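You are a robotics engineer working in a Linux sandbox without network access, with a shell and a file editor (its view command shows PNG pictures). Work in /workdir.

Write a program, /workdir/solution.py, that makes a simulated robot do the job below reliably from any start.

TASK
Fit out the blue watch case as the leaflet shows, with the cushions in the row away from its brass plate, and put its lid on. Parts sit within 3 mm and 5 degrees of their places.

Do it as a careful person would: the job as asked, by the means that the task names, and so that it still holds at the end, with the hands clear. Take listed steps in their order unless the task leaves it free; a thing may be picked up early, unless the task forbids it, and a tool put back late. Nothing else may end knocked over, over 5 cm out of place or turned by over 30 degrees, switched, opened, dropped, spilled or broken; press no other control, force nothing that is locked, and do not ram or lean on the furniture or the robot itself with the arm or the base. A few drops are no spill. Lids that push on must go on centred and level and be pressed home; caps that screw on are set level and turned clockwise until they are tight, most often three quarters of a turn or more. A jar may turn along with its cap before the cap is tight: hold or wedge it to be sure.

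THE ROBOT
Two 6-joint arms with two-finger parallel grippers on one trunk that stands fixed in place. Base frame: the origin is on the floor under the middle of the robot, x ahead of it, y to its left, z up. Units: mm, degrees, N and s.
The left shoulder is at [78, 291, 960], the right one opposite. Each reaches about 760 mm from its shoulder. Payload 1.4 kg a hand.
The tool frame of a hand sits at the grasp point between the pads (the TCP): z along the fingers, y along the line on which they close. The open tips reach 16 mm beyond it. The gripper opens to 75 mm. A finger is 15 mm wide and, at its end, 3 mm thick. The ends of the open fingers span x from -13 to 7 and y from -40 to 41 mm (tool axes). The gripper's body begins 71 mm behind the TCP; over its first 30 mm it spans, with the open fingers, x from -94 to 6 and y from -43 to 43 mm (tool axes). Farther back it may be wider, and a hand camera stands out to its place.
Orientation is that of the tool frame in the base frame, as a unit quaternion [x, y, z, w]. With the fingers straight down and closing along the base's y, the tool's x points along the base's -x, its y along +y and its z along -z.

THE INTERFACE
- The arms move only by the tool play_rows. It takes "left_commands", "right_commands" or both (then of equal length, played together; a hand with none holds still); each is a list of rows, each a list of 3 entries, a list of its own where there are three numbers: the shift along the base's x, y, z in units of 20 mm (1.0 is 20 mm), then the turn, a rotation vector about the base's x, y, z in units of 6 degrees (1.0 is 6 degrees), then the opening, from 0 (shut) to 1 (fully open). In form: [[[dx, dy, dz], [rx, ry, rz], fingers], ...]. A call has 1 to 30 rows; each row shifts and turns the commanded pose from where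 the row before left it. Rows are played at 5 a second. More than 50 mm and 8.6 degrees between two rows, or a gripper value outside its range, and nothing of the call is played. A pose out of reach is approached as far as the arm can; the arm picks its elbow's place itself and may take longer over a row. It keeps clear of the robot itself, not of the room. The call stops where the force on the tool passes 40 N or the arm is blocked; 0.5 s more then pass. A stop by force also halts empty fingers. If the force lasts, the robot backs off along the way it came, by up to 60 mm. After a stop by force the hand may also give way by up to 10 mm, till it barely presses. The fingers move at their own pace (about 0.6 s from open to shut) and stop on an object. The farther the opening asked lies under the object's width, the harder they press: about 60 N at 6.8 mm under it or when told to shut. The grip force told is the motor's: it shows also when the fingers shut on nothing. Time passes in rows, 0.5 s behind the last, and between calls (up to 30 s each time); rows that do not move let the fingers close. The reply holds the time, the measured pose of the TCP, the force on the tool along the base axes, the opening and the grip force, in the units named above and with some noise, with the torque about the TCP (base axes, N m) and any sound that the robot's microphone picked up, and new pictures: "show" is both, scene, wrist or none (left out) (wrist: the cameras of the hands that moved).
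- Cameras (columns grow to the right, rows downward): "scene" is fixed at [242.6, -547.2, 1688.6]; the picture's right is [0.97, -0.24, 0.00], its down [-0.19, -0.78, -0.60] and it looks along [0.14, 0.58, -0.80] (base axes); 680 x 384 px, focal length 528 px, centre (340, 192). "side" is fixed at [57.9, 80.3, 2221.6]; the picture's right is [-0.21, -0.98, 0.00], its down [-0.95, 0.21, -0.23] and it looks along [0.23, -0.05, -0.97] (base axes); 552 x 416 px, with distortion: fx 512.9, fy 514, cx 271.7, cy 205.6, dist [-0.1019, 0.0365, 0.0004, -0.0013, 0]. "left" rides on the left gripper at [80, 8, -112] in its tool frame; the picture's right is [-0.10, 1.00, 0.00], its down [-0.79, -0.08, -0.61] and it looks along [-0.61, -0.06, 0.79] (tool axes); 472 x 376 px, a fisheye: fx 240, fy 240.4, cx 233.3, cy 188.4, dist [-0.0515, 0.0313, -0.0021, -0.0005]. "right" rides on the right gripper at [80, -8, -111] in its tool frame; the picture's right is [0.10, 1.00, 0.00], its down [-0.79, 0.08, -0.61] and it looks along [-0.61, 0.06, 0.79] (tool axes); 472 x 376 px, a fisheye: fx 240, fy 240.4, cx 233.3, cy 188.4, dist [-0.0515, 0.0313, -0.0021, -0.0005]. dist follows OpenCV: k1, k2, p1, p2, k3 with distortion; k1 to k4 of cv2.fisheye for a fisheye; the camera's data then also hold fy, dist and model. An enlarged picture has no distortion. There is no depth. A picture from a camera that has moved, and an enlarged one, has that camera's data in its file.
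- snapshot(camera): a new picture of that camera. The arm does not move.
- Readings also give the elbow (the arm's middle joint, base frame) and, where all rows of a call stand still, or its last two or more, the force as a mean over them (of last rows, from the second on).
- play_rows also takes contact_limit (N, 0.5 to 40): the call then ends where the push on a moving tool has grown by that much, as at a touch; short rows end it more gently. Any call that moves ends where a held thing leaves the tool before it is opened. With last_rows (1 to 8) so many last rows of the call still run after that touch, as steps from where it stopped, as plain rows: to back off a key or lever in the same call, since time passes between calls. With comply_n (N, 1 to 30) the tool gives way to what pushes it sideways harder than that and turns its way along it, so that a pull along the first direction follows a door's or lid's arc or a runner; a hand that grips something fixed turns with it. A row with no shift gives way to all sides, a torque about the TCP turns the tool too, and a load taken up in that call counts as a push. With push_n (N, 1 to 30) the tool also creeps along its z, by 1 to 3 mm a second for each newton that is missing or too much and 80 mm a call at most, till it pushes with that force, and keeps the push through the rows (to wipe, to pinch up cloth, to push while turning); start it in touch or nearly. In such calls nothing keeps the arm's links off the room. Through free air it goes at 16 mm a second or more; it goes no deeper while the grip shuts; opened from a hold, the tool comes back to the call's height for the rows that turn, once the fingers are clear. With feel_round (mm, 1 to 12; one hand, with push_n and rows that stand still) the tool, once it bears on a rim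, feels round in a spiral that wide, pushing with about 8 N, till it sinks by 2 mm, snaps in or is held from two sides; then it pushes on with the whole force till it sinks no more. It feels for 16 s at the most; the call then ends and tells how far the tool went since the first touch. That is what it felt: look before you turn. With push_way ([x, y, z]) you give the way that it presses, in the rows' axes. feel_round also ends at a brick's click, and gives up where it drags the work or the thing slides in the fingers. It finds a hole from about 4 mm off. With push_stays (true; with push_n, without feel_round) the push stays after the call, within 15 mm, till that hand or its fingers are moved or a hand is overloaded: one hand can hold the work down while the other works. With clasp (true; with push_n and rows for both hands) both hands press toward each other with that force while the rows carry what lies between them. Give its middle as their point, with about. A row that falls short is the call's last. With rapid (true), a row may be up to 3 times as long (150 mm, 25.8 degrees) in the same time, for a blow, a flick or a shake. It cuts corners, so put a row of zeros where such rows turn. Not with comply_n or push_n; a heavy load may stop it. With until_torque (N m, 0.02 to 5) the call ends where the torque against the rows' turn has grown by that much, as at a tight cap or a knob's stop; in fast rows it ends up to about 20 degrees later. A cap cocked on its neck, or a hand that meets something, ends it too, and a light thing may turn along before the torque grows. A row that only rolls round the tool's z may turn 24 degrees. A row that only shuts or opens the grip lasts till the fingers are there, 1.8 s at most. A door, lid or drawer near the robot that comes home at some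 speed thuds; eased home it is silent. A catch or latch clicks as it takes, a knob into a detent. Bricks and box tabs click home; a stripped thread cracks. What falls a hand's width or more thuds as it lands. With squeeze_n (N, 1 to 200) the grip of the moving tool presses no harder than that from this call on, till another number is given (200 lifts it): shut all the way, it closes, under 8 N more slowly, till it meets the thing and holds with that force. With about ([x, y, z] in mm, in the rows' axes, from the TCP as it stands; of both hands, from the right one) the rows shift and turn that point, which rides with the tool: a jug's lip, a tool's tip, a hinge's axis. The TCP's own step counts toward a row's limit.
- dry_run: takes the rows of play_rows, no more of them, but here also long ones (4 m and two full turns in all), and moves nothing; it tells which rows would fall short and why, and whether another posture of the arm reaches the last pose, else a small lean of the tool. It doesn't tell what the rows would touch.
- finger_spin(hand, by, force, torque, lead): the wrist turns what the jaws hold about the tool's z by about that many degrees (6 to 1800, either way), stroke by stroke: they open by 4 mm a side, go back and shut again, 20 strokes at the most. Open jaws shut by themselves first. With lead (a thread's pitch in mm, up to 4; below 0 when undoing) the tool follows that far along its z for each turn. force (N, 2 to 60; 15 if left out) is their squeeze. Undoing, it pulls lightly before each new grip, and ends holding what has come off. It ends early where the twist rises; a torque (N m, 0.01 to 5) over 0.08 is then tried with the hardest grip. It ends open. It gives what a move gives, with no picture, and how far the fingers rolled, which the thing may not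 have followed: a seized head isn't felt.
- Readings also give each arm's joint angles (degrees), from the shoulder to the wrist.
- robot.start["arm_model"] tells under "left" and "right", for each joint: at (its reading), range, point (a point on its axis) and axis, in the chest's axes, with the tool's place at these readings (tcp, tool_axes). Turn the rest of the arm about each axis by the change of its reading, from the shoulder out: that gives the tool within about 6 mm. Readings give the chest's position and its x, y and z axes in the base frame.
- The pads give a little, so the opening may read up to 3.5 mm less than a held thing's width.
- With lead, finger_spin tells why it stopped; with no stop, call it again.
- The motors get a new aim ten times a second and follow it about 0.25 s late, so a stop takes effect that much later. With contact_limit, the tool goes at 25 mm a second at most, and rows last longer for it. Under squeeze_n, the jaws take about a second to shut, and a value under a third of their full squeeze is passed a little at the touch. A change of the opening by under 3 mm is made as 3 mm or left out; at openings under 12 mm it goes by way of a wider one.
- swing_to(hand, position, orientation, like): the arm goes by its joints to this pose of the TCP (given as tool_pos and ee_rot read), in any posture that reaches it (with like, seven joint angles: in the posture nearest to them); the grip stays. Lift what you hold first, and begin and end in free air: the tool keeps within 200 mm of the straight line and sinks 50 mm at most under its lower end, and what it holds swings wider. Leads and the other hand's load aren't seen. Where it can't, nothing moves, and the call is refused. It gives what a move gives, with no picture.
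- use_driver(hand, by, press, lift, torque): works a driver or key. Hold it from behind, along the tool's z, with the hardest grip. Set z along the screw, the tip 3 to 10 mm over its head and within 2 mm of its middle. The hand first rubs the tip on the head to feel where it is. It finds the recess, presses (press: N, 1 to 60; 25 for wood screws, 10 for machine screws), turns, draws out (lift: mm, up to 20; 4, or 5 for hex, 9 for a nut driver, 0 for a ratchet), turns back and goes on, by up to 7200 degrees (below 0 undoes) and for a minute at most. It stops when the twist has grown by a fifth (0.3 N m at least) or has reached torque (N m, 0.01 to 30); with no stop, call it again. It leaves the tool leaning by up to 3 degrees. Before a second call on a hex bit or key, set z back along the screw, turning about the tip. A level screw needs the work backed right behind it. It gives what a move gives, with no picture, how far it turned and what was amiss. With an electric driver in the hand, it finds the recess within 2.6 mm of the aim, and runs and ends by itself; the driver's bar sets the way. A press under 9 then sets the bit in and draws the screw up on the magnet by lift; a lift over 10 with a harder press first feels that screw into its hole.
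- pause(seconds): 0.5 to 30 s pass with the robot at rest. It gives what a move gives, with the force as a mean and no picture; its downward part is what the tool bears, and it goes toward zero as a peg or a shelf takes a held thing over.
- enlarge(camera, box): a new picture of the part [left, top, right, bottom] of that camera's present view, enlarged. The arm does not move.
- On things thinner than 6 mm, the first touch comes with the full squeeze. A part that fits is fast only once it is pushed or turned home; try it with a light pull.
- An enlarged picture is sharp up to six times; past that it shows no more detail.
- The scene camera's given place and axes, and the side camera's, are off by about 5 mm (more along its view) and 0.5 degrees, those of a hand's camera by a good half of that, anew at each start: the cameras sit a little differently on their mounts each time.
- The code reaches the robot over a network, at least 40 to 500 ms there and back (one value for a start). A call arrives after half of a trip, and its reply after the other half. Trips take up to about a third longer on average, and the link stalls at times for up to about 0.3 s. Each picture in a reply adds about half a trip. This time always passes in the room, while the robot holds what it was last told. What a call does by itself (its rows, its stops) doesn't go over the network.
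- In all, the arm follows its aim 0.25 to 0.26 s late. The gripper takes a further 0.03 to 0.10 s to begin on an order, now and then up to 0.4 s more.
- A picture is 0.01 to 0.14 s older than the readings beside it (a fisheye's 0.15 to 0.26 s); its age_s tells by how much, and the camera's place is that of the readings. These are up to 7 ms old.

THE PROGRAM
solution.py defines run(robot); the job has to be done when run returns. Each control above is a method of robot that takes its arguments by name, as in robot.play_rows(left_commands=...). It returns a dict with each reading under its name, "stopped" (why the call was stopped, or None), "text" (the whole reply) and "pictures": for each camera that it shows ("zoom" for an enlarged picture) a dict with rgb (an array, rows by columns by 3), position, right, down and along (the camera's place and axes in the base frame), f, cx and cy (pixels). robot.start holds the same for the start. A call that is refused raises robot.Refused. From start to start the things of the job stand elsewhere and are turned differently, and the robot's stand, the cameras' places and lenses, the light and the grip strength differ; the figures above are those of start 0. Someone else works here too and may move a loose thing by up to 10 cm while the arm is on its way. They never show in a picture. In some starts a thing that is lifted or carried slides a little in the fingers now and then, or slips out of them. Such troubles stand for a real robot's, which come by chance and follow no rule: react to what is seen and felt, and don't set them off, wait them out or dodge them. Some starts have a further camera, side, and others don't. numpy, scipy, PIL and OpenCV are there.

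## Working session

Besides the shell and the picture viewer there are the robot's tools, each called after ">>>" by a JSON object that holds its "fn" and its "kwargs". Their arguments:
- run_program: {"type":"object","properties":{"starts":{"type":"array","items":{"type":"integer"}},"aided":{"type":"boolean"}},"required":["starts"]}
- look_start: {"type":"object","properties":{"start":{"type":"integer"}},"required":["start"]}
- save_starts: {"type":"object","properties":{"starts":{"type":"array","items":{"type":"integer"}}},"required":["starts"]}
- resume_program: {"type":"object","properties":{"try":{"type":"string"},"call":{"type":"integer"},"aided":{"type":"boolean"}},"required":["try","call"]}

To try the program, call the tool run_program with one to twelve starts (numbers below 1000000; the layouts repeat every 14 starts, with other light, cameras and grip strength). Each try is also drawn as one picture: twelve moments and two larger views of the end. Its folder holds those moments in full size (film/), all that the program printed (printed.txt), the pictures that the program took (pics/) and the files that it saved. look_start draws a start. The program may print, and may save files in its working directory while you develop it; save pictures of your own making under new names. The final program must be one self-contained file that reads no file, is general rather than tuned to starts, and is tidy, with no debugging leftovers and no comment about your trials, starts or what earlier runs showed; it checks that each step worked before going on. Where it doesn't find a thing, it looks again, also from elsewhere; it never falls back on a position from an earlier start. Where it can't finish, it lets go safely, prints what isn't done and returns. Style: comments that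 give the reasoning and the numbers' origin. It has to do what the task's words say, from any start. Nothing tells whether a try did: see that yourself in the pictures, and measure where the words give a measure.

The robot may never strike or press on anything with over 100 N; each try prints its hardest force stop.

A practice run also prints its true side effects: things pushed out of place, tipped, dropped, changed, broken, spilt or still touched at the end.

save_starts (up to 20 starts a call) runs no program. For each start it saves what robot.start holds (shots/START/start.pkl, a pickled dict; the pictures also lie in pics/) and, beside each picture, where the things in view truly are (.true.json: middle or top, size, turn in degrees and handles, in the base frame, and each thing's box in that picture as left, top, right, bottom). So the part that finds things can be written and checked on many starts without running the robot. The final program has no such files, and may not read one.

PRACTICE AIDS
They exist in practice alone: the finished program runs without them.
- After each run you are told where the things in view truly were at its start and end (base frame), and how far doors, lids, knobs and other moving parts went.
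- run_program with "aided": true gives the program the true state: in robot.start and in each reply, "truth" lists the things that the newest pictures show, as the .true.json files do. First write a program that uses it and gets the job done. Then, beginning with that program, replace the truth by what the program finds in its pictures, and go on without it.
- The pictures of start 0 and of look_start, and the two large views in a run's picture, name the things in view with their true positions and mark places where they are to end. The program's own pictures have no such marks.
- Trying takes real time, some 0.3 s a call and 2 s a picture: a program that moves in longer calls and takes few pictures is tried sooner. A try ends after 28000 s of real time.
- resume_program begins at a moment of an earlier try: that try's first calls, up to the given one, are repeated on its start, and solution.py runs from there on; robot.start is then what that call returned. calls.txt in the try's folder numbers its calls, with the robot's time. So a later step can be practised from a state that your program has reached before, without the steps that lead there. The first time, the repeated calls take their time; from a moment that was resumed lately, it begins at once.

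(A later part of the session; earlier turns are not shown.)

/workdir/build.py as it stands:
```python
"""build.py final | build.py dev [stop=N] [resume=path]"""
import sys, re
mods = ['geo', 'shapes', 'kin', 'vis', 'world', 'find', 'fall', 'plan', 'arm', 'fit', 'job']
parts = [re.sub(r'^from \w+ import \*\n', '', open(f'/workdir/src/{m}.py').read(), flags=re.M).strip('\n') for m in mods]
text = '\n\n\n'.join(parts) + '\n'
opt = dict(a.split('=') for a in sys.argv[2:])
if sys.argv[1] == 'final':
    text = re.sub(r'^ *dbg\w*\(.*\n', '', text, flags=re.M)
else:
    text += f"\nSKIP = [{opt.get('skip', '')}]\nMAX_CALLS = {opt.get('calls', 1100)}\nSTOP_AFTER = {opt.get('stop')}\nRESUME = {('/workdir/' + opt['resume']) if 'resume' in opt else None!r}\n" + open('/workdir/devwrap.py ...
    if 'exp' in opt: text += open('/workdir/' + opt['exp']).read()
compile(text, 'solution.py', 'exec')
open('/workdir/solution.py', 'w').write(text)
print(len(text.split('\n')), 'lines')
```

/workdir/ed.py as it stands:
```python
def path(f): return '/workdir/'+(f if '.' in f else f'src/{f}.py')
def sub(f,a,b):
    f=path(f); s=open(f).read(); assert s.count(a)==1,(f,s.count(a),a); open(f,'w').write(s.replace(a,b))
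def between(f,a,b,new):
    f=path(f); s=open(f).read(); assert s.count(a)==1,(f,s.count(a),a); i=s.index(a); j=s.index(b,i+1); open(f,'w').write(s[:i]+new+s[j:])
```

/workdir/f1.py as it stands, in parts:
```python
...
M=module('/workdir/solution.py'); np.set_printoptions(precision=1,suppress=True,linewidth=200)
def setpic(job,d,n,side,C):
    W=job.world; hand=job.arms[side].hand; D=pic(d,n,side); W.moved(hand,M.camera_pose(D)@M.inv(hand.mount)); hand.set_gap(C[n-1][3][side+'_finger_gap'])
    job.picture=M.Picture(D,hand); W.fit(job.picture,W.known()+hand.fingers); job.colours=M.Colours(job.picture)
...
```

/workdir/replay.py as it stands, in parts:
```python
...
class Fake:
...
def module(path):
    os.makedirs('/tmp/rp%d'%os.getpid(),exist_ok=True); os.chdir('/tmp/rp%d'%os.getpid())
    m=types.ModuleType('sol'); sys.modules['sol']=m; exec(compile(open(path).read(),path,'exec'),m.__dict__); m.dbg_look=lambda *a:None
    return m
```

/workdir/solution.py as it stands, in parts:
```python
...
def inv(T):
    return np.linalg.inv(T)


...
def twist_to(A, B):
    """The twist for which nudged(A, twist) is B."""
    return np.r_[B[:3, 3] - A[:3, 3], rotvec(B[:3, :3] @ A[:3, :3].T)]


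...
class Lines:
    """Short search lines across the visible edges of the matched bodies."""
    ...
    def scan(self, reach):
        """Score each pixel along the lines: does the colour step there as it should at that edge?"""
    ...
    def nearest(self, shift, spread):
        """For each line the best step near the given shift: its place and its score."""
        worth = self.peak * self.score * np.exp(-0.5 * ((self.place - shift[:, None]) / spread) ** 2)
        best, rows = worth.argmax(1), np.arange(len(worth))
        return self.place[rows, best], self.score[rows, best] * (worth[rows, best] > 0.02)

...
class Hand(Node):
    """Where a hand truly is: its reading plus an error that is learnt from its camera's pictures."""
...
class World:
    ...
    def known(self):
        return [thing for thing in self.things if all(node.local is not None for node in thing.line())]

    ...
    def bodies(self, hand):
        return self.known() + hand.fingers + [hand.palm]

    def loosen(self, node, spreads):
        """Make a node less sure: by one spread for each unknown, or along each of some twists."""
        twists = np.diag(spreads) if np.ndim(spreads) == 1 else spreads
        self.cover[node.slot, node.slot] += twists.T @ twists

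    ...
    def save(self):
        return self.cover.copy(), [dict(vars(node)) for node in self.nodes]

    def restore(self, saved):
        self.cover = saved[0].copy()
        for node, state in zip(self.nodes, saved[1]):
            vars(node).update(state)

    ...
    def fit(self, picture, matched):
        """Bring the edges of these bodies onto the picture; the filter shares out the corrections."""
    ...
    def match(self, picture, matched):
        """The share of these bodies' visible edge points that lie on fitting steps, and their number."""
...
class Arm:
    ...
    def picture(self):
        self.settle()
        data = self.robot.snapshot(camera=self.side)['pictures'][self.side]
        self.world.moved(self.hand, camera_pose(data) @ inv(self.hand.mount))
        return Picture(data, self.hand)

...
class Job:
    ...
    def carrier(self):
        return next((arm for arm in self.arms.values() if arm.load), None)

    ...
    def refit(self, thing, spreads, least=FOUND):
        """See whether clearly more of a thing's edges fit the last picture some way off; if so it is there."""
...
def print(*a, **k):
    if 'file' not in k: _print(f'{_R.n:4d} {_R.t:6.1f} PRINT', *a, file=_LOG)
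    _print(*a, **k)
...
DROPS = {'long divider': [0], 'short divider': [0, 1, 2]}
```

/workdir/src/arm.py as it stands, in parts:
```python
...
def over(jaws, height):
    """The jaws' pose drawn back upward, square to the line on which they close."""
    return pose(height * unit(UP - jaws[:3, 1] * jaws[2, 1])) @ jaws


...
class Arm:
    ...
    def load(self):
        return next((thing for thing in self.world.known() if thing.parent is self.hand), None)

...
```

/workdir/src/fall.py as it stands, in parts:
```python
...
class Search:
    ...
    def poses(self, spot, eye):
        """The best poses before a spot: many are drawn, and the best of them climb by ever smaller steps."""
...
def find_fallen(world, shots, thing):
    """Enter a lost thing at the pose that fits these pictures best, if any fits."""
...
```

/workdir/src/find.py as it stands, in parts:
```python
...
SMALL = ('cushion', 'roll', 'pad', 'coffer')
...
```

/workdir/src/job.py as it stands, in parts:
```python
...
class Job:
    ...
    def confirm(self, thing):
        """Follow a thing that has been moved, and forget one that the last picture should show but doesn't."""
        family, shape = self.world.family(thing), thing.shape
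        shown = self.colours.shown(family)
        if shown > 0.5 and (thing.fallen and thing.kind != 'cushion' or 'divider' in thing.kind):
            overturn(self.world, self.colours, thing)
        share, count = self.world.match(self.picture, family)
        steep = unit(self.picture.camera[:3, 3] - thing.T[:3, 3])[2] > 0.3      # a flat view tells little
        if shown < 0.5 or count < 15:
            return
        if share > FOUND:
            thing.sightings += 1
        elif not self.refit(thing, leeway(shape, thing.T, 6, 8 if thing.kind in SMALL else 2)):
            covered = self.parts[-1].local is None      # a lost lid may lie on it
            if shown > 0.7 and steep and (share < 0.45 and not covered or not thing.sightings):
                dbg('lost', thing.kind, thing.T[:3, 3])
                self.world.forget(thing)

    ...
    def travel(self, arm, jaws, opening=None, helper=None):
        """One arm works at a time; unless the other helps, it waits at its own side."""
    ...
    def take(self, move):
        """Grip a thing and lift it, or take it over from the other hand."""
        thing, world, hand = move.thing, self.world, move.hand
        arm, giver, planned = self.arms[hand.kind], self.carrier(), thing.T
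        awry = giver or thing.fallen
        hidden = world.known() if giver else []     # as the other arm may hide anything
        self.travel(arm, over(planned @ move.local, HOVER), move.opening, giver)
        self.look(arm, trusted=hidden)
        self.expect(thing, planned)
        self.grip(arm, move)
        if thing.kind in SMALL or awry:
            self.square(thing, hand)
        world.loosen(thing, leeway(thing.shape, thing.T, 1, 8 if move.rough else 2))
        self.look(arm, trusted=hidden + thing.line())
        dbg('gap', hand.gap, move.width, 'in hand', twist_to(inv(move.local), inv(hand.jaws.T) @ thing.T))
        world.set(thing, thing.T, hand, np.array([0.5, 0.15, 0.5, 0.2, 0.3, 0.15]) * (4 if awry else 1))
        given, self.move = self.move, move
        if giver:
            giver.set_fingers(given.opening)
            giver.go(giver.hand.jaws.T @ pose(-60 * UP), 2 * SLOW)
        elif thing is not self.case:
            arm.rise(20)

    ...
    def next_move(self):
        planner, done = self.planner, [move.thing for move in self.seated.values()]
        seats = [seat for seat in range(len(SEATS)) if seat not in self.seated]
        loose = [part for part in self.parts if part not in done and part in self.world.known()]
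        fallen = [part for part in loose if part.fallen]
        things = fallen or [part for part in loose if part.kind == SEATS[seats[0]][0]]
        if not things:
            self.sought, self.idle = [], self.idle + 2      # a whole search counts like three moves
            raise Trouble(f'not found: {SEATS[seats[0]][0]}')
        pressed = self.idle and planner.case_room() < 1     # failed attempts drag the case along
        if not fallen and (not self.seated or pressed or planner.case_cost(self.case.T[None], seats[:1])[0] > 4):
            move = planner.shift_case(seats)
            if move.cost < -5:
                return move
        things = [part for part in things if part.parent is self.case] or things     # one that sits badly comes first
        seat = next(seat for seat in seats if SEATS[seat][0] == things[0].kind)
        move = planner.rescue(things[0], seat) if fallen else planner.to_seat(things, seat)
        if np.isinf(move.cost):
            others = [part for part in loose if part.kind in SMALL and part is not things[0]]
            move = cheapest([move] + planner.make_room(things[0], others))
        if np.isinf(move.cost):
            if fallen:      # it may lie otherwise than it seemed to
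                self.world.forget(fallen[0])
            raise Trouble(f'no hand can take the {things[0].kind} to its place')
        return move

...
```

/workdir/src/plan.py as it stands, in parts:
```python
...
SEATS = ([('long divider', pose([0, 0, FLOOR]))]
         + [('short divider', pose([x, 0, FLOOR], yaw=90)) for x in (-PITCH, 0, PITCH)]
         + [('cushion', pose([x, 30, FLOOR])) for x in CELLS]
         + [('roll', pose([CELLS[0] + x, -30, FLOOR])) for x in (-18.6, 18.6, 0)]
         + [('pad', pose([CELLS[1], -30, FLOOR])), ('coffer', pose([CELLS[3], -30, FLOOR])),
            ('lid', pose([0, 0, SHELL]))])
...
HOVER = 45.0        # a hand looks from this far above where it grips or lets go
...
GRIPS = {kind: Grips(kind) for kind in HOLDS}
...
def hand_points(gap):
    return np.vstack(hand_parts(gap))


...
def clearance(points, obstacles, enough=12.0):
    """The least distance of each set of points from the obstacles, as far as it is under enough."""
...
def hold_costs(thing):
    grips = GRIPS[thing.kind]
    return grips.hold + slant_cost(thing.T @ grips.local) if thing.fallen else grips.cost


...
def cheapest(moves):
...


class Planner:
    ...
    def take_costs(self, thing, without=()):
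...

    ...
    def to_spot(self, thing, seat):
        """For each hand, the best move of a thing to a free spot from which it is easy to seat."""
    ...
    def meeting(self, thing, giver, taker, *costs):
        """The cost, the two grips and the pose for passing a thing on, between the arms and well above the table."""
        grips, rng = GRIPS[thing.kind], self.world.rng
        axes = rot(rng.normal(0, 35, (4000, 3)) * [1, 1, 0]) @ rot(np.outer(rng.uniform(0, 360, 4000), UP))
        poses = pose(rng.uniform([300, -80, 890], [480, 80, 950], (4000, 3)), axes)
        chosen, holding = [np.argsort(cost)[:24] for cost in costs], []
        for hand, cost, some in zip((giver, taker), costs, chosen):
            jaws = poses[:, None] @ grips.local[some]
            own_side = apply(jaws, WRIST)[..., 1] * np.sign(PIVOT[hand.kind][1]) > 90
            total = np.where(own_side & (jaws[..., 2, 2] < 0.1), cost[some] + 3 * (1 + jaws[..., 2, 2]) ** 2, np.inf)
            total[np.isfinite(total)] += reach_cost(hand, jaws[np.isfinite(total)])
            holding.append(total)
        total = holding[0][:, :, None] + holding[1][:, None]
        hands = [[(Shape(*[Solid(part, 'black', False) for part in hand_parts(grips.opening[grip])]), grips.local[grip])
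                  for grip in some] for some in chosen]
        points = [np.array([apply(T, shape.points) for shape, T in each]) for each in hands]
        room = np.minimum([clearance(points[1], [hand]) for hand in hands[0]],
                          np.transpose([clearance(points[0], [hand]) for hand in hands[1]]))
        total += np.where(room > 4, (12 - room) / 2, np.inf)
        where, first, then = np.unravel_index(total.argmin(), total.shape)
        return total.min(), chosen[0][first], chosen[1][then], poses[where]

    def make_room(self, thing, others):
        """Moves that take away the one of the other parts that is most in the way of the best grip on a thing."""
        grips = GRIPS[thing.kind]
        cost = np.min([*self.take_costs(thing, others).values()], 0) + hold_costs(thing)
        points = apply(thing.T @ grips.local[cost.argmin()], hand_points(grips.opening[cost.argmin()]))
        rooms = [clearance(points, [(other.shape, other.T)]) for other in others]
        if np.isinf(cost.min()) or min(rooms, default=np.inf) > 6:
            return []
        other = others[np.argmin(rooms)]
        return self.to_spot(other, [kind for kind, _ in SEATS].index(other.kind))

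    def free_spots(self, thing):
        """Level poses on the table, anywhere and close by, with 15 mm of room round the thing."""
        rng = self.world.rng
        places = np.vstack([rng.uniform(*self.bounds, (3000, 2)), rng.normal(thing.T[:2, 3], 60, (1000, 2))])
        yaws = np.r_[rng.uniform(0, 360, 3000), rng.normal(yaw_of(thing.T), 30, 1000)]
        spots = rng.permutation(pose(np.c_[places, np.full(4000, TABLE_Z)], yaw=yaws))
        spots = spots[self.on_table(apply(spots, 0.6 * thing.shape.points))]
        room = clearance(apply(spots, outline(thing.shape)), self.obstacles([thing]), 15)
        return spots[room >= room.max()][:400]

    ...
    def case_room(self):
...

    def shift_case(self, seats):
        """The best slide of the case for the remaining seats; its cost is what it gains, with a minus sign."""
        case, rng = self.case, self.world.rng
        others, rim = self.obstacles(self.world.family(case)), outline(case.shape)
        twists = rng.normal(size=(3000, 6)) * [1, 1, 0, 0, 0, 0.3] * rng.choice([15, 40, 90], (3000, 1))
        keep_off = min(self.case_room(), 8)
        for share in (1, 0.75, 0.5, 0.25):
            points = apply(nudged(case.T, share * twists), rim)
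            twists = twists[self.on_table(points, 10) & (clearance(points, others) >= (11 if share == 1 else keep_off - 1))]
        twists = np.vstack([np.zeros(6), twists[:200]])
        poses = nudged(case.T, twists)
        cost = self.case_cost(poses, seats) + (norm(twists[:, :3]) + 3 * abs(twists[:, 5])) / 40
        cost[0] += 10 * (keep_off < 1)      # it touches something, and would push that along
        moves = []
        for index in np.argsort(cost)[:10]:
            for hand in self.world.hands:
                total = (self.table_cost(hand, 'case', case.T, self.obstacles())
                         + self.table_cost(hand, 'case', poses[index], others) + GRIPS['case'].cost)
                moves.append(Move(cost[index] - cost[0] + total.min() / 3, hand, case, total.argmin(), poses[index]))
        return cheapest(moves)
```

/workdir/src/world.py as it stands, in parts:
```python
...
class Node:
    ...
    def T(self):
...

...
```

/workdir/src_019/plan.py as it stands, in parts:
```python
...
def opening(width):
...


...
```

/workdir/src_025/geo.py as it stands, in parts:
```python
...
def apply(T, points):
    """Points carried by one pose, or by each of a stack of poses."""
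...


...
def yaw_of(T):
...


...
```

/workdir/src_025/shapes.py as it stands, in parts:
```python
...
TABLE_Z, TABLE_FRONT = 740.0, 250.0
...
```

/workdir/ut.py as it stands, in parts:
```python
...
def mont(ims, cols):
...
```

View /workdir/v/c.png

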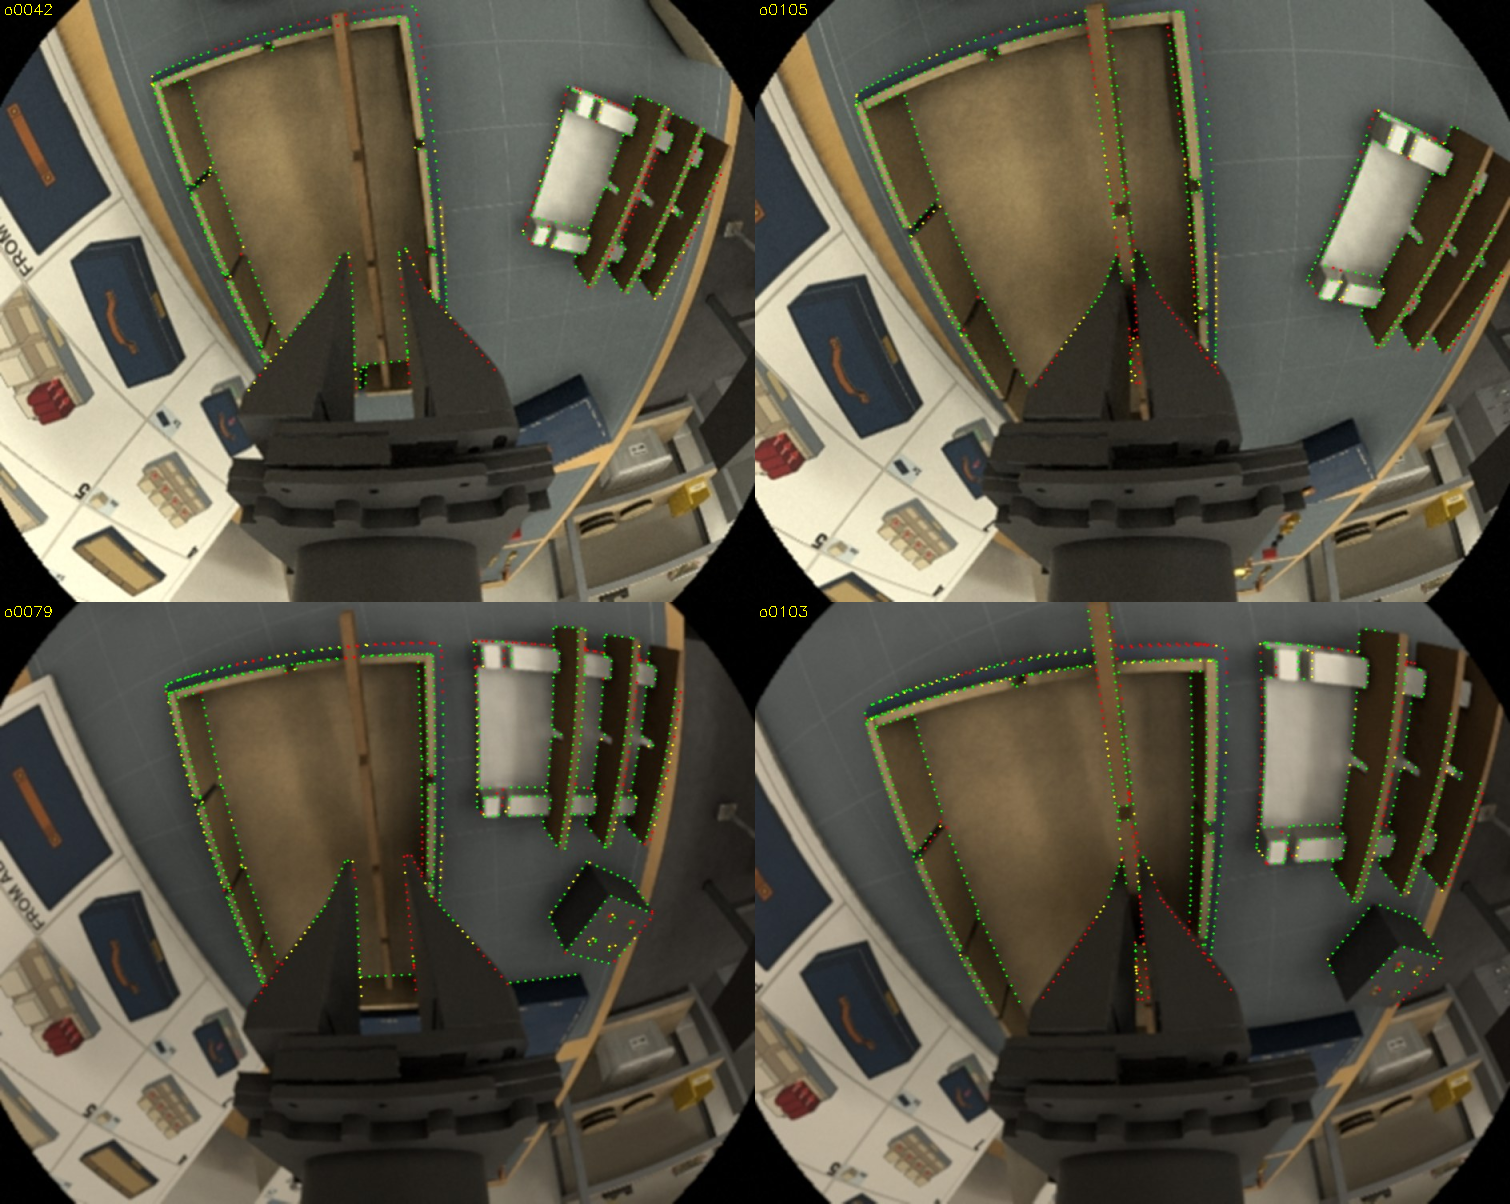

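```bash
cd /workdir && cat replay.py | cut -c1-220; cat rep2.py | cut -c1-200 | head -30
```

```text
"""Replays a recorded try through its own solution.py (or another), with hooks."""
import sys,os,pickle,glob,json,types,copy,cv2,numpy as np
class Fake:
    Refused=RuntimeError
    def __init__(s,d):
        s.C=pickle.load(open(d+'/calls.pkl','rb')); s.i=0
        s.pics=[f for f in sorted(glob.glob(d+'/pics/*.png'),key=lambda f:int(os.path.basename(f).split('_')[0])) if not os.path.basename(f).startswith('000')]
        st=int(d.split('start')[-1]); f=f'/workdir/shots/{st}/start.pkl'
        s.start=pickle.load(open(f if os.path.exists(f) else f'/workdir/shots/{st%14}/start.pkl','rb'))
        if os.path.exists(d+'/start.pkl'): s.start=pickle.load(open(d+'/start.pkl','rb'))
    def __getattr__(s,name):
        def call(**kw):
            if s.i>=len(s.C): raise SystemExit
            n,nm,k,r=s.C[s.i]; s.i+=1
            if nm!=name: print('diverged at',n,nm,name); raise SystemExit
            r=dict(r)
            if name=='snapshot':
                f=s.pics.pop(0); j=json.load(open(f[:-4]+'.json')); j['rgb']=cv2.imread(f)[...,::-1].copy(); r['pictures']={kw['camera']:j}
            return r
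        return call
def module(path):
    os.makedirs('/tmp/rp%d'%os.getpid(),exist_ok=True); os.chdir('/tmp/rp%d'%os.getpid())
    m=types.ModuleType('sol'); sys.modules['sol']=m; exec(compile(open(path).read(),path,'exec'),m.__dict__); m.dbg_look=lambda *a:None
    return m
import sys,re,glob
pat=sys.argv[1]
for d in sorted(glob.glob(pat if pat.startswith('/') else f'/workdir/runs/{pat}'+('' if 'start' in pat else '*'))):
    print('#####',d.split('/')[-1],end=''); out=''
    for l in open(d+'/dbg.txt'):
        l=re.sub(r' +',' ',l.strip()).replace('[ ','[').replace(' ]',']'); w=l.split(' ')
        if 'MOVE' in l: out+='\n'+w[0]+' '+re.sub(r' from.*','',' '.join(w[4:])).replace(' divider','').replace('lean ','L').replace('seat ','s').replace('cost ','c').replace('left','l').replace('righ
        elif ' dip ' in l or ' level ' in l: out+=f' {w[2][0]}{"+" if w[3]=="True" else "-"}{round(float(w[4]))}'
        elif ' sway ' in l: out+=' ~'
        elif ' sink ' in l: out+=f' drop{round(float(w[3]))} R{round(float(w[4]))} z{w[7]}'
        elif ' seated' in l: out+=' S'+re.search(r'\[.*\]',l).group(0).replace('. ',' ').replace('-0 ','0 ')+' '+' '.join(x[:4] for x in w[-2:-1])
        elif re.search('PRINT|Traceback|Error|STOPPED|SOUND|END|FAKE',l): out+='\n  !! '+l[:130]
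        elif 'TAKEN' in l: out+=' (refit '+w[4]+' '+l[l.rindex('['):]+')'
        elif ' lost ' in l: out+=' (lost '+w[3]+')'
    print(out)
```

```bash
cd /workdir && cp solution.py /tmp/sol026.py && cat > f6.py <<'E'
"""Replay to a call, then experiment with the handover's look."""
import sys,pickle,copy,numpy as np,cv2
from replay import *
from ut import mont
run,ck,at=sys.argv[1],int(sys.argv[2]),int(sys.argv[3])
d='/workdir/runs/'+run; M=module('/tmp/sol026.py'); R=Fake(d)
k=sum(1 for c in R.C if c[0]<=ck and c[1]=='snapshot'); R.pics=R.pics[k:]; R.i=ck
M.RESUME=f'{d}/ck{ck:04d}.pkl'; M.DROPS.clear()
look=M.Job.look
def draw(job,things):
    P,W=job.picture,job.world; z=2; im=cv2.resize(P.rgb[...,::-1].astype(np.uint8),None,fx=z,fy=z,interpolation=cv2.INTER_CUBIC)
    L=M.Lines(P,W.bodies(P.hand),things); L.scan(3); pl,w=L.nearest(np.zeros(len(L.uv)),1.5)
    for uv,p,ww in zip(L.uv,pl,w): cv2.circle(im,tuple(np.rint(((uv+.5)*z-.5)*16).astype(int)),16,(0,255,0) if ww>.25 and abs(p)<1.2 else (0,0,255),-1,cv2.LINE_AA,4)
    return im
def hook(job,arm,*a,**k):
    c=job.carrier()
    if not(c and c is not arm): return look(job,arm,*a,**k)
    W,th=job.world,c.load; job.picture=P=arm.picture(); sv=W.save(); ims=[draw(job,W.known()+arm.hand.fingers)]; T0=M.inv(arm.hand.T)@th.T
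    print('call',M._R.n,'before',np.round(W.match(P,[th]),2),np.round(W.match(P,arm.hand.fingers),2))
    for name,sp,hs in (('as is',0.1,0),('load 4',1,0),('load 8',2,0),('hand 3',0.1,3),('hand 5',0.1,5),('both',0.5,3)):
      for rep in range(2):
        W.restore(sv); W.loosen(th,np.array([4,4,4,1.5,1.5,1.5])*sp); W.loosen(c.hand,np.r_[M.Hand.REST*hs,np.zeros(c.hand.unknowns-6)]); W.fit(P,W.known()+arm.hand.fingers)
        a=np.round(W.match(P,[th]),2); T1=M.inv(arm.hand.T)@th.T
        ok=job.refit(th,[6,6,6,2,2,2]); print(name,a,M.twist_to(T0,T1),'refit',ok,np.round(W.match(P,[th]),2),M.twist_to(T0,M.inv(arm.hand.T)@th.T),np.round(W.match(P,arm.hand.fingers),2))
      ims.append(draw(job,W.known()+arm.hand.fingers))
    cv2.imwrite('/workdir/v/d.png',mont([i[50:600,250:700] for i in ims],4)); raise SystemExit
M.Job.look=hook
M.run(R)
E
ls runs/026_start1 | grep ck | tr '\n' ' '; OMP_NUM_THREADS=2 python3 f6.py 026_start1 49 89
```

```text
ck0000.pkl ck0035.pkl ck0049.pkl ck0091.pkl ck0143.pkl ck0192.pkl ck0242.pkl ck0290.pkl The long divider has slipped out of the hand.
call 89 before [ 0.1 79.5] [ 0.5 69.3]
as is [  0.1 104.3] [ 2.8 -4.2  0.8 -0.2  0.   0.6] refit True [  0.7 173.1] [ 3.7 -3.3  0.2  3.8  0.1 -0.8] [ 0.5 71.1]
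as is [  0.1 104. ] [ 2.7 -4.4  0.8 -0.2  0.   0.6] refit True [  0.8 196.7] [ 5.8 -3.2 -0.7  4.   0.1 -0.9] [ 0.5 71.1]
load 4 [  0.8 193.4] [ 3.6 -3.2 -0.1  4.1  0.1 -0.9] refit False [  0.8 193.4] [ 3.6 -3.2 -0.1  4.1  0.1 -0.9] [ 0.5 71.3]
load 4 [  0.7 197.2] [ 3.7 -3.3  0.5  4.1  0.2 -0.9] refit False [  0.7 197.2] [ 3.7 -3.3  0.5  4.1  0.2 -0.9] [ 0.5 70.6]
load 8 [  0.8 189.8] [-0.8 -3.2 -0.   4.3  0.7 -0.9] refit False [  0.8 189.8] [-0.8 -3.2 -0.   4.3  0.7 -0.9] [ 0.5 71.2]
load 8 [  0.8 195.6] [ 3.8 -3.2 -1.2  4.2  0.4 -0.9] refit False [  0.8 195.6] [ 3.8 -3.2 -1.2  4.2  0.4 -0.9] [ 0.5 70.6]
hand 3 [  0.6 136.8] [ 3.6 -3.1  0.4  3.4  0.3 -0.8] refit True [  0.8 196.8] [ 3.8 -3.2 -1.3  4.3  0.4 -0.9] [ 0.5 70.6]
hand 3 [  0.8 196.7] [ 3.7 -3.3  0.8  3.9  0.3 -0.9] refit False [  0.8 196.7] [ 3.7 -3.3  0.8  3.9  0.3 -0.9] [ 0.5 70.6]
hand 5 [  0.8 196.8] [ 3.7 -3.2 -0.5  4.2  0.5 -0.9] refit False [  0.8 196.8] [ 3.7 -3.2 -0.5  4.2  0.5 -0.9] [ 0.5 71.2]
hand 5 [  0.8 198.5] [ 3.8 -3.3  0.4  4.2  0.5 -0.9] refit False [  0.8 198.5] [ 3.8 -3.3  0.4  4.2  0.5 -0.9] [ 0.5 71.2]
both [  0.7 177.9] [ 3.7 -3.2  0.4  3.8  0.3 -0.8] refit False [  0.7 177.9] [ 3.7 -3.2  0.4  3.8  0.3 -0.8] [ 0.5 70.6]
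both [  0.7 165.2] [ 3.7 -3.2  0.1  3.7  0.3 -0.8] refit True [  0.8 192.6] [ 3.9 -3.2 -1.   4.3  0.4 -0.9] [ 0.5 70.6]
```

```bash
cd /workdir && python3 - <<'E'
import pickle, numpy as np
np.set_printoptions(precision=1,suppress=True,linewidth=200)
C=pickle.load(open('runs/026_start1/calls.pkl','rb'))
for n,name,kw,r in C:
    if 64<=n<=93 and name!='snapshot':
        s=[k for k in kw if k.endswith('commands')]
        print(n,name[:5],s and (s[0][0],len(kw[s[0]])),r['t'],'L',r['left_tool_pos'],r['left_ft_force'],r['left_finger_gap'],'R',r['right_tool_pos'],r['right_ft_force'],r['right_finger_gap'],r['right_gripper_force'])
E
ls runs/026_start1/film | head -14
```

```text
64 play_ ('r', 6) 160.0 L [262.8, 448.0, 979.4] [-0.5, -0.6, 0.6] 75.0 R [395.1, 175.7, 789.9] [0.1, 0.8, 0.3] 44.0 0.0
65 play_ ('r', 6) 162.2 L [262.8, 448.0, 979.4] [-0.2, -0.1, -0.2] 75.0 R [402.9, 172.5, 766.8] [-0.3, -0.5, -0.5] 44.0 0.0
66 play_ ('r', 2) 165.2 L [262.8, 448.0, 979.4] [-0.4, -0.1, 0.0] 75.0 R [404.2, 173.7, 766.5] [2.0, 2.3, 0.8] 26.6 16.2
67 pause [] 166.7 L [262.8, 448.0, 979.4] [0.8, 0.9, 0.7] 75.0 R [403.0, 173.0, 765.3] [-0.9, -1.1, 0.2] 26.6 16.0
68 pause [] 168.3 L [262.8, 448.0, 979.4] [-0.4, 0.0, 0.1] 75.0 R [402.4, 174.3, 765.4] [0.8, 1.0, 0.7] 26.4 15.6
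69 pause [] 169.8 L [262.8, 448.1, 979.4] [-0.7, -0.2, -0.5] 75.0 R [404.3, 172.6, 765.4] [1.5, 2.3, -0.2] 26.4 15.7
70 pause [] 171.3 L [262.8, 448.1, 979.4] [0.0, -0.4, 0.7] 75.0 R [403.7, 172.0, 764.4] [-1.5, -1.0, 0.8] 26.2 16.2
71 pause [] 172.8 L [262.8, 448.1, 979.4] [0.0, 0.5, 0.0] 75.0 R [404.5, 172.4, 764.4] [-0.6, -2.2, -0.1] 26.2 16.1
72 pause [] 174.3 L [262.8, 448.1, 979.4] [0.4, -0.7, -0.6] 75.0 R [404.0, 172.5, 765.6] [1.5, 1.1, 0.4] 26.2 15.9
73 pause [] 175.9 L [262.8, 448.1, 979.4] [0.5, -0.3, 0.2] 75.0 R [404.3, 172.2, 765.1] [1.3, 2.2, -0.6] 26.2 15.6
74 pause [] 177.4 L [262.8, 448.1, 979.4] [-0.3, -0.2, 0.1] 75.0 R [404.1, 172.9, 765.1] [1.9, 2.6, -0.2] 26.2 15.9
76 play_ ('r', 6) 180.9 L [262.8, 448.1, 979.4] [0.2, -0.1, -0.7] 75.0 R [400.4, 171.1, 784.2] [1.2, 2.4, -1.0] 25.9 15.9
77 play_ ('r', 20) 186.0 L [262.8, 448.1, 979.5] [0.2, 0.3, -0.3] 75.0 R [410.4, 13.3, 936.4] [-0.2, -0.4, -0.8] 25.9 16.0
78 pause [] 187.5 L [262.8, 448.0, 979.5] [0.1, 0.4, 0.5] 75.0 R [410.8, 13.1, 936.6] [-0.3, 0.3, -0.5] 25.9 15.8
79 pause [] 189.0 L [262.8, 448.1, 979.5] [0.4, 0.2, 0.9] 75.0 R [410.0, 14.5, 936.7] [-2.8, -0.5, -0.4] 25.9 16.1
80 pause [] 190.5 L [262.8, 448.1, 979.5] [-0.3, -0.3, 0.2] 75.0 R [410.5, 14.6, 938.6] [1.5, 0.1, -0.6] 25.9 16.1
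81 pause [] 192.0 L [262.8, 448.1, 979.5] [-0.1, 0.3, 0.2] 75.0 R [411.5, 13.3, 938.0] [1.3, -0.1, 0.2] 25.9 16.3
82 pause [] 193.6 L [262.8, 448.1, 979.5] [-0.3, 0.2, -0.3] 75.0 R [411.9, 13.1, 938.7] [2.2, 0.8, -0.8] 25.9 15.8
83 pause [] 195.1 L [262.8, 448.1, 979.5] [0.2, 0.8, 0.6] 75.0 R [411.6, 12.5, 937.4] [-2.4, -0.5, -0.5] 25.9 15.7
84 pause [] 196.6 L [262.8, 448.1, 979.5] [-0.6, -0.7, -0.8] 75.0 R [410.5, 14.2, 937.5] [-2.4, -1.9, -0.9] 25.9 15.5
85 pause [] 198.1 L [262.8, 448.2, 979.5] [0.1, 0.1, 0.1] 75.0 R [411.0, 14.1, 939.2] [2.3, 0.6, 0.8] 25.9 16.1
87 play_ ('l', 16) 204.0 L [302.4, 27.5, 1009.4] [-0.5, 0.1, -0.2] 20.5 R [410.4, 13.8, 938.5] [-3.1, -2.2, -1.0] 25.9 15.7
88 pause [] 205.5 L [302.4, 27.4, 1009.4] [-0.2, -0.3, -0.8] 20.5 R [411.7, 12.7, 939.1] [-1.1, -0.1, -0.5] 25.9 16.4
90 play_ ('l', 6) 209.3 L [317.9, 5.1, 983.0] [-0.3, -0.6, -0.2] 20.5 R [410.6, 13.6, 938.5] [-2.7, -1.7, -0.9] 25.9 15.9
91 play_ ('l', 4) 210.8 L [321.0, 2.5, 973.4] [1.4, 0.6, 0.0] 20.5 R [410.6, 14.5, 937.7] [-2.8, -1.1, -1.3] 13.9 0.1
92 pause [] 212.3 L [321.4, 2.8, 973.5] [1.1, 0.1, -0.1] 20.5 R [410.9, 14.1, 937.9] [-0.2, 0.2, -0.3] 0.0 11.6
93 pause [] 213.8 L [321.4, 2.8, 973.5] [-0.5, -0.2, -1.1] 20.5 R [410.9, 14.1, 937.9] [0.6, -0.8, -1.2] 0.0 11.5
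00_0s.png
01_47s.png
02_90s.png
03_115s.png
04_186s.png
05_262s.png
06_372s.png
07_548s.png
08_803s.png
09_962s.png
10_1139s.png
11_1291s.png
```

```bash
cd /workdir && cat > /tmp/e3.py <<'E'
from ed import *
sub('job', '''            if shown > 0.7 and steep and (share < 0.45 and not covered or not thing.sightings):
''', '''            least = 0.2 if 'divider' in thing.kind else 0.45        # a divider hardly shows against the liner
            if shown > 0.7 and steep and (share < least and not covered or not thing.sightings):
''')
sub('job', '''        self.travel(arm, over(planned @ move.local, HOVER), move.opening, giver)
        self.look(arm, trusted=hidden)
''', '''        self.travel(arm, over(planned @ move.local, HOVER), move.opening, giver)
        if giver:       # its error is less well known in so unusual a posture
            world.loosen(thing, np.repeat([4, 1.5], 3))
        self.look(arm, trusted=hidden)
''')
sub('plan', '''        total += np.where(room > 4, (12 - room) / 2, np.inf)
''', '''        total += np.where(room > 4, (12 - room) / 2, np.inf)
        total += np.maximum(TABLE_FRONT + 170 - poses[:, 0, 3], 0)[:, None, None] / 15      # what falls should land on the table
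''')
sub('plan', "rng.uniform([300, -80, 890], [480, 80, 950], (4000, 3))", "rng.uniform([320, -80, 880], [500, 80, 940], (4000, 3))")
between('plan', '    def make_room(self', '    def free_spots', '''    def make_room(self, thing, others, seats):
        """Moves that take away the one of the other things that is most in the way of the best grip on a thing."""
        grips = GRIPS[thing.kind]
        cost = np.min([*self.take_costs(thing, others).values()], 0) + hold_costs(thing)
        points = apply(thing.T @ grips.local[cost.argmin()], hand_points(grips.opening[cost.argmin()]))
        rooms = [clearance(points, [(other.shape, other.T)]) for other in others]
        if np.isinf(cost.min()) or min(rooms, default=np.inf) > 6:
            return []
        other = others[np.argmin(rooms)]
        if other is self.case:
            return [self.shift_case(seats, thing)]
        return self.to_spot(other, [kind for kind, _ in SEATS].index(other.kind))

''')
sub('plan', '''    def shift_case(self, seats):
        """The best slide of the case for the remaining seats; its cost is what it gains, with a minus sign."""
''', '''    def shift_case(self, seats, wedged=None):
        """The best slide of the case for the remaining seats, or to free a part that is wedged against it.
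        Its cost is what it gains, with a minus sign."""
''')
sub('plan', '''        cost[0] += 10 * (keep_off < 1)      # it touches something, and would push that along
''', '''        cost[0] += 10 * (keep_off < 1)      # it touches something, and would push that along
        if wedged:      # it may topple toward the case, and a finger has to fit in after that
            cost += 2 * (45 - clearance(apply(poses, rim), [(wedged.shape, wedged.T)], 45))
''')
sub('job', '''            others = [part for part in loose if part.kind in SMALL and part is not things[0]]
            move = cheapest([move] + planner.make_room(things[0], others))
''', '''            others = [part for part in loose if part.kind in SMALL and part is not things[0]] + [self.case] * bool(fallen)
            move = cheapest([move] + planner.make_room(things[0], others, seats))
''')
E
PYTHONPATH=/workdir python3 /tmp/e3.py && python3 build.py dev && cat > /tmp/t.py <<'E'
import sys; sys.path.insert(0,'/workdir')
from f1 import *
import copy
run,ck='026_start7',86
d='/workdir/runs/'+run; C={c[0]:c for c in pickle.load(open(d+'/calls.pkl','rb'))}; job=load(M,d,ck); W=job.world; sh=[]
th=job.parts[0]
for n in (95,99):
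    setpic(job,d,n,C[n][2]['camera'],C); job.picture.hand=copy.deepcopy(job.picture.hand); sh.append(job.colours)
M.find_fallen(W,sh,th); print(th.T, job.case.T[:3,3], job.planner.case_room())
t=time.time(); m=job.next_move(); print(m.thing.kind,m.cost,m.goal[:3,3],M.yaw_of(m.goal),time.time()-t)
job.case.local=m.goal; t=time.time(); m=job.next_move(); print(m.thing.kind,m.cost,m.goal[:3,3],m.then,time.time()-t)
E
python3 /tmp/t.py
```

```text
2258 lines
[[ -0.4   0.8   0.5 452.4]
 [  0.9   0.4   0.2 -25.2]
 [  0.    0.5  -0.9 764. ]
 [  0.    0.    0.    1. ]] [534.8  -0.5 739.9] 3.049241555815456Traceback (most recent call last):
  File "/tmp/t.py", line 10, in <module>
    t=time.time(); m=job.next_move(); print(m.thing.kind,m.cost,m.goal[:3,3],M.yaw_of(m.goal),time.time()-t)
                     ~~~~~~~~~~~~~^^
  File "/workdir/solution.py", line 2099, in next_move
    raise Trouble(f'no hand can take the {things[0].kind} to its place')
sol.Trouble: no hand can take the long divider to its place
```

```bash
cd /workdir; ls; wc -l src/*; cat /tmp/t.py
```

```text
ba.py
ba4.pkl
ba4b.pkl
base0.py
build.py
col.pkl
cov.py
devwrap.py
dv.py
ed.py
exp1.py
exp2.py
exp3.py
exp4.py
exp5.py
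exp5a.py
exp5b.py
exp6.py
exp6a.py
f0.py
f1.py
f2.py
f3.py
f4.py
f5.py
f6.py
fake.py
held.py
inhand.py
jq.py
kin_old.py
lg.py
pics
rep.py
rep2.py
replay.py
runs
s1.py
s2.py
s3.py
s4.py
s5.py
s6.py
shapes_param.py
shots
solution.py
src
src_012
src_015
src_018
src_019
src_020
src_022
src_023b
src_025
start0
t0.py
t1.py
t10.py
t11.py
t12.py
t13.py
t14.py
t15.py
t16.py
t17.py
t18.py
t19.py
t2.py
t20.py
t21.py
t22.py
t23.py
t24.py
t3.py
t4.py
t5.py
t6.py
t7.py
t8.py
t9.py
ut.py
v
views4.pkl
vis_old.py
   148 src/arm.py
   167 src/fall.py
   163 src/find.py
   124 src/fit.py
    77 src/geo.py
   456 src/job.py
    36 src/kin.py
   400 src/plan.py
   158 src/shapes.py
   194 src/vis.py
   224 src/world.py
  2147 total
import sys; sys.path.insert(0,'/workdir')
from f1 import *
import copy
run,ck='026_start7',86
d='/workdir/runs/'+run; C={c[0]:c for c in pickle.load(open(d+'/calls.pkl','rb'))}; job=load(M,d,ck); W=job.world; sh=[]
th=job.parts[0]
for n in (95,99):
    setpic(job,d,n,C[n][2]['camera'],C); job.picture.hand=copy.deepcopy(job.picture.hand); sh.append(job.colours)
M.find_fallen(W,sh,th); print(th.T, job.case.T[:3,3], job.planner.case_room())
t=time.time(); m=job.next_move(); print(m.thing.kind,m.cost,m.goal[:3,3],M.yaw_of(m.goal),time.time()-t)
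job.case.local=m.goal; t=time.time(); m=job.next_move(); print(m.thing.kind,m.cost,m.goal[:3,3],m.then,time.time()-t)
```

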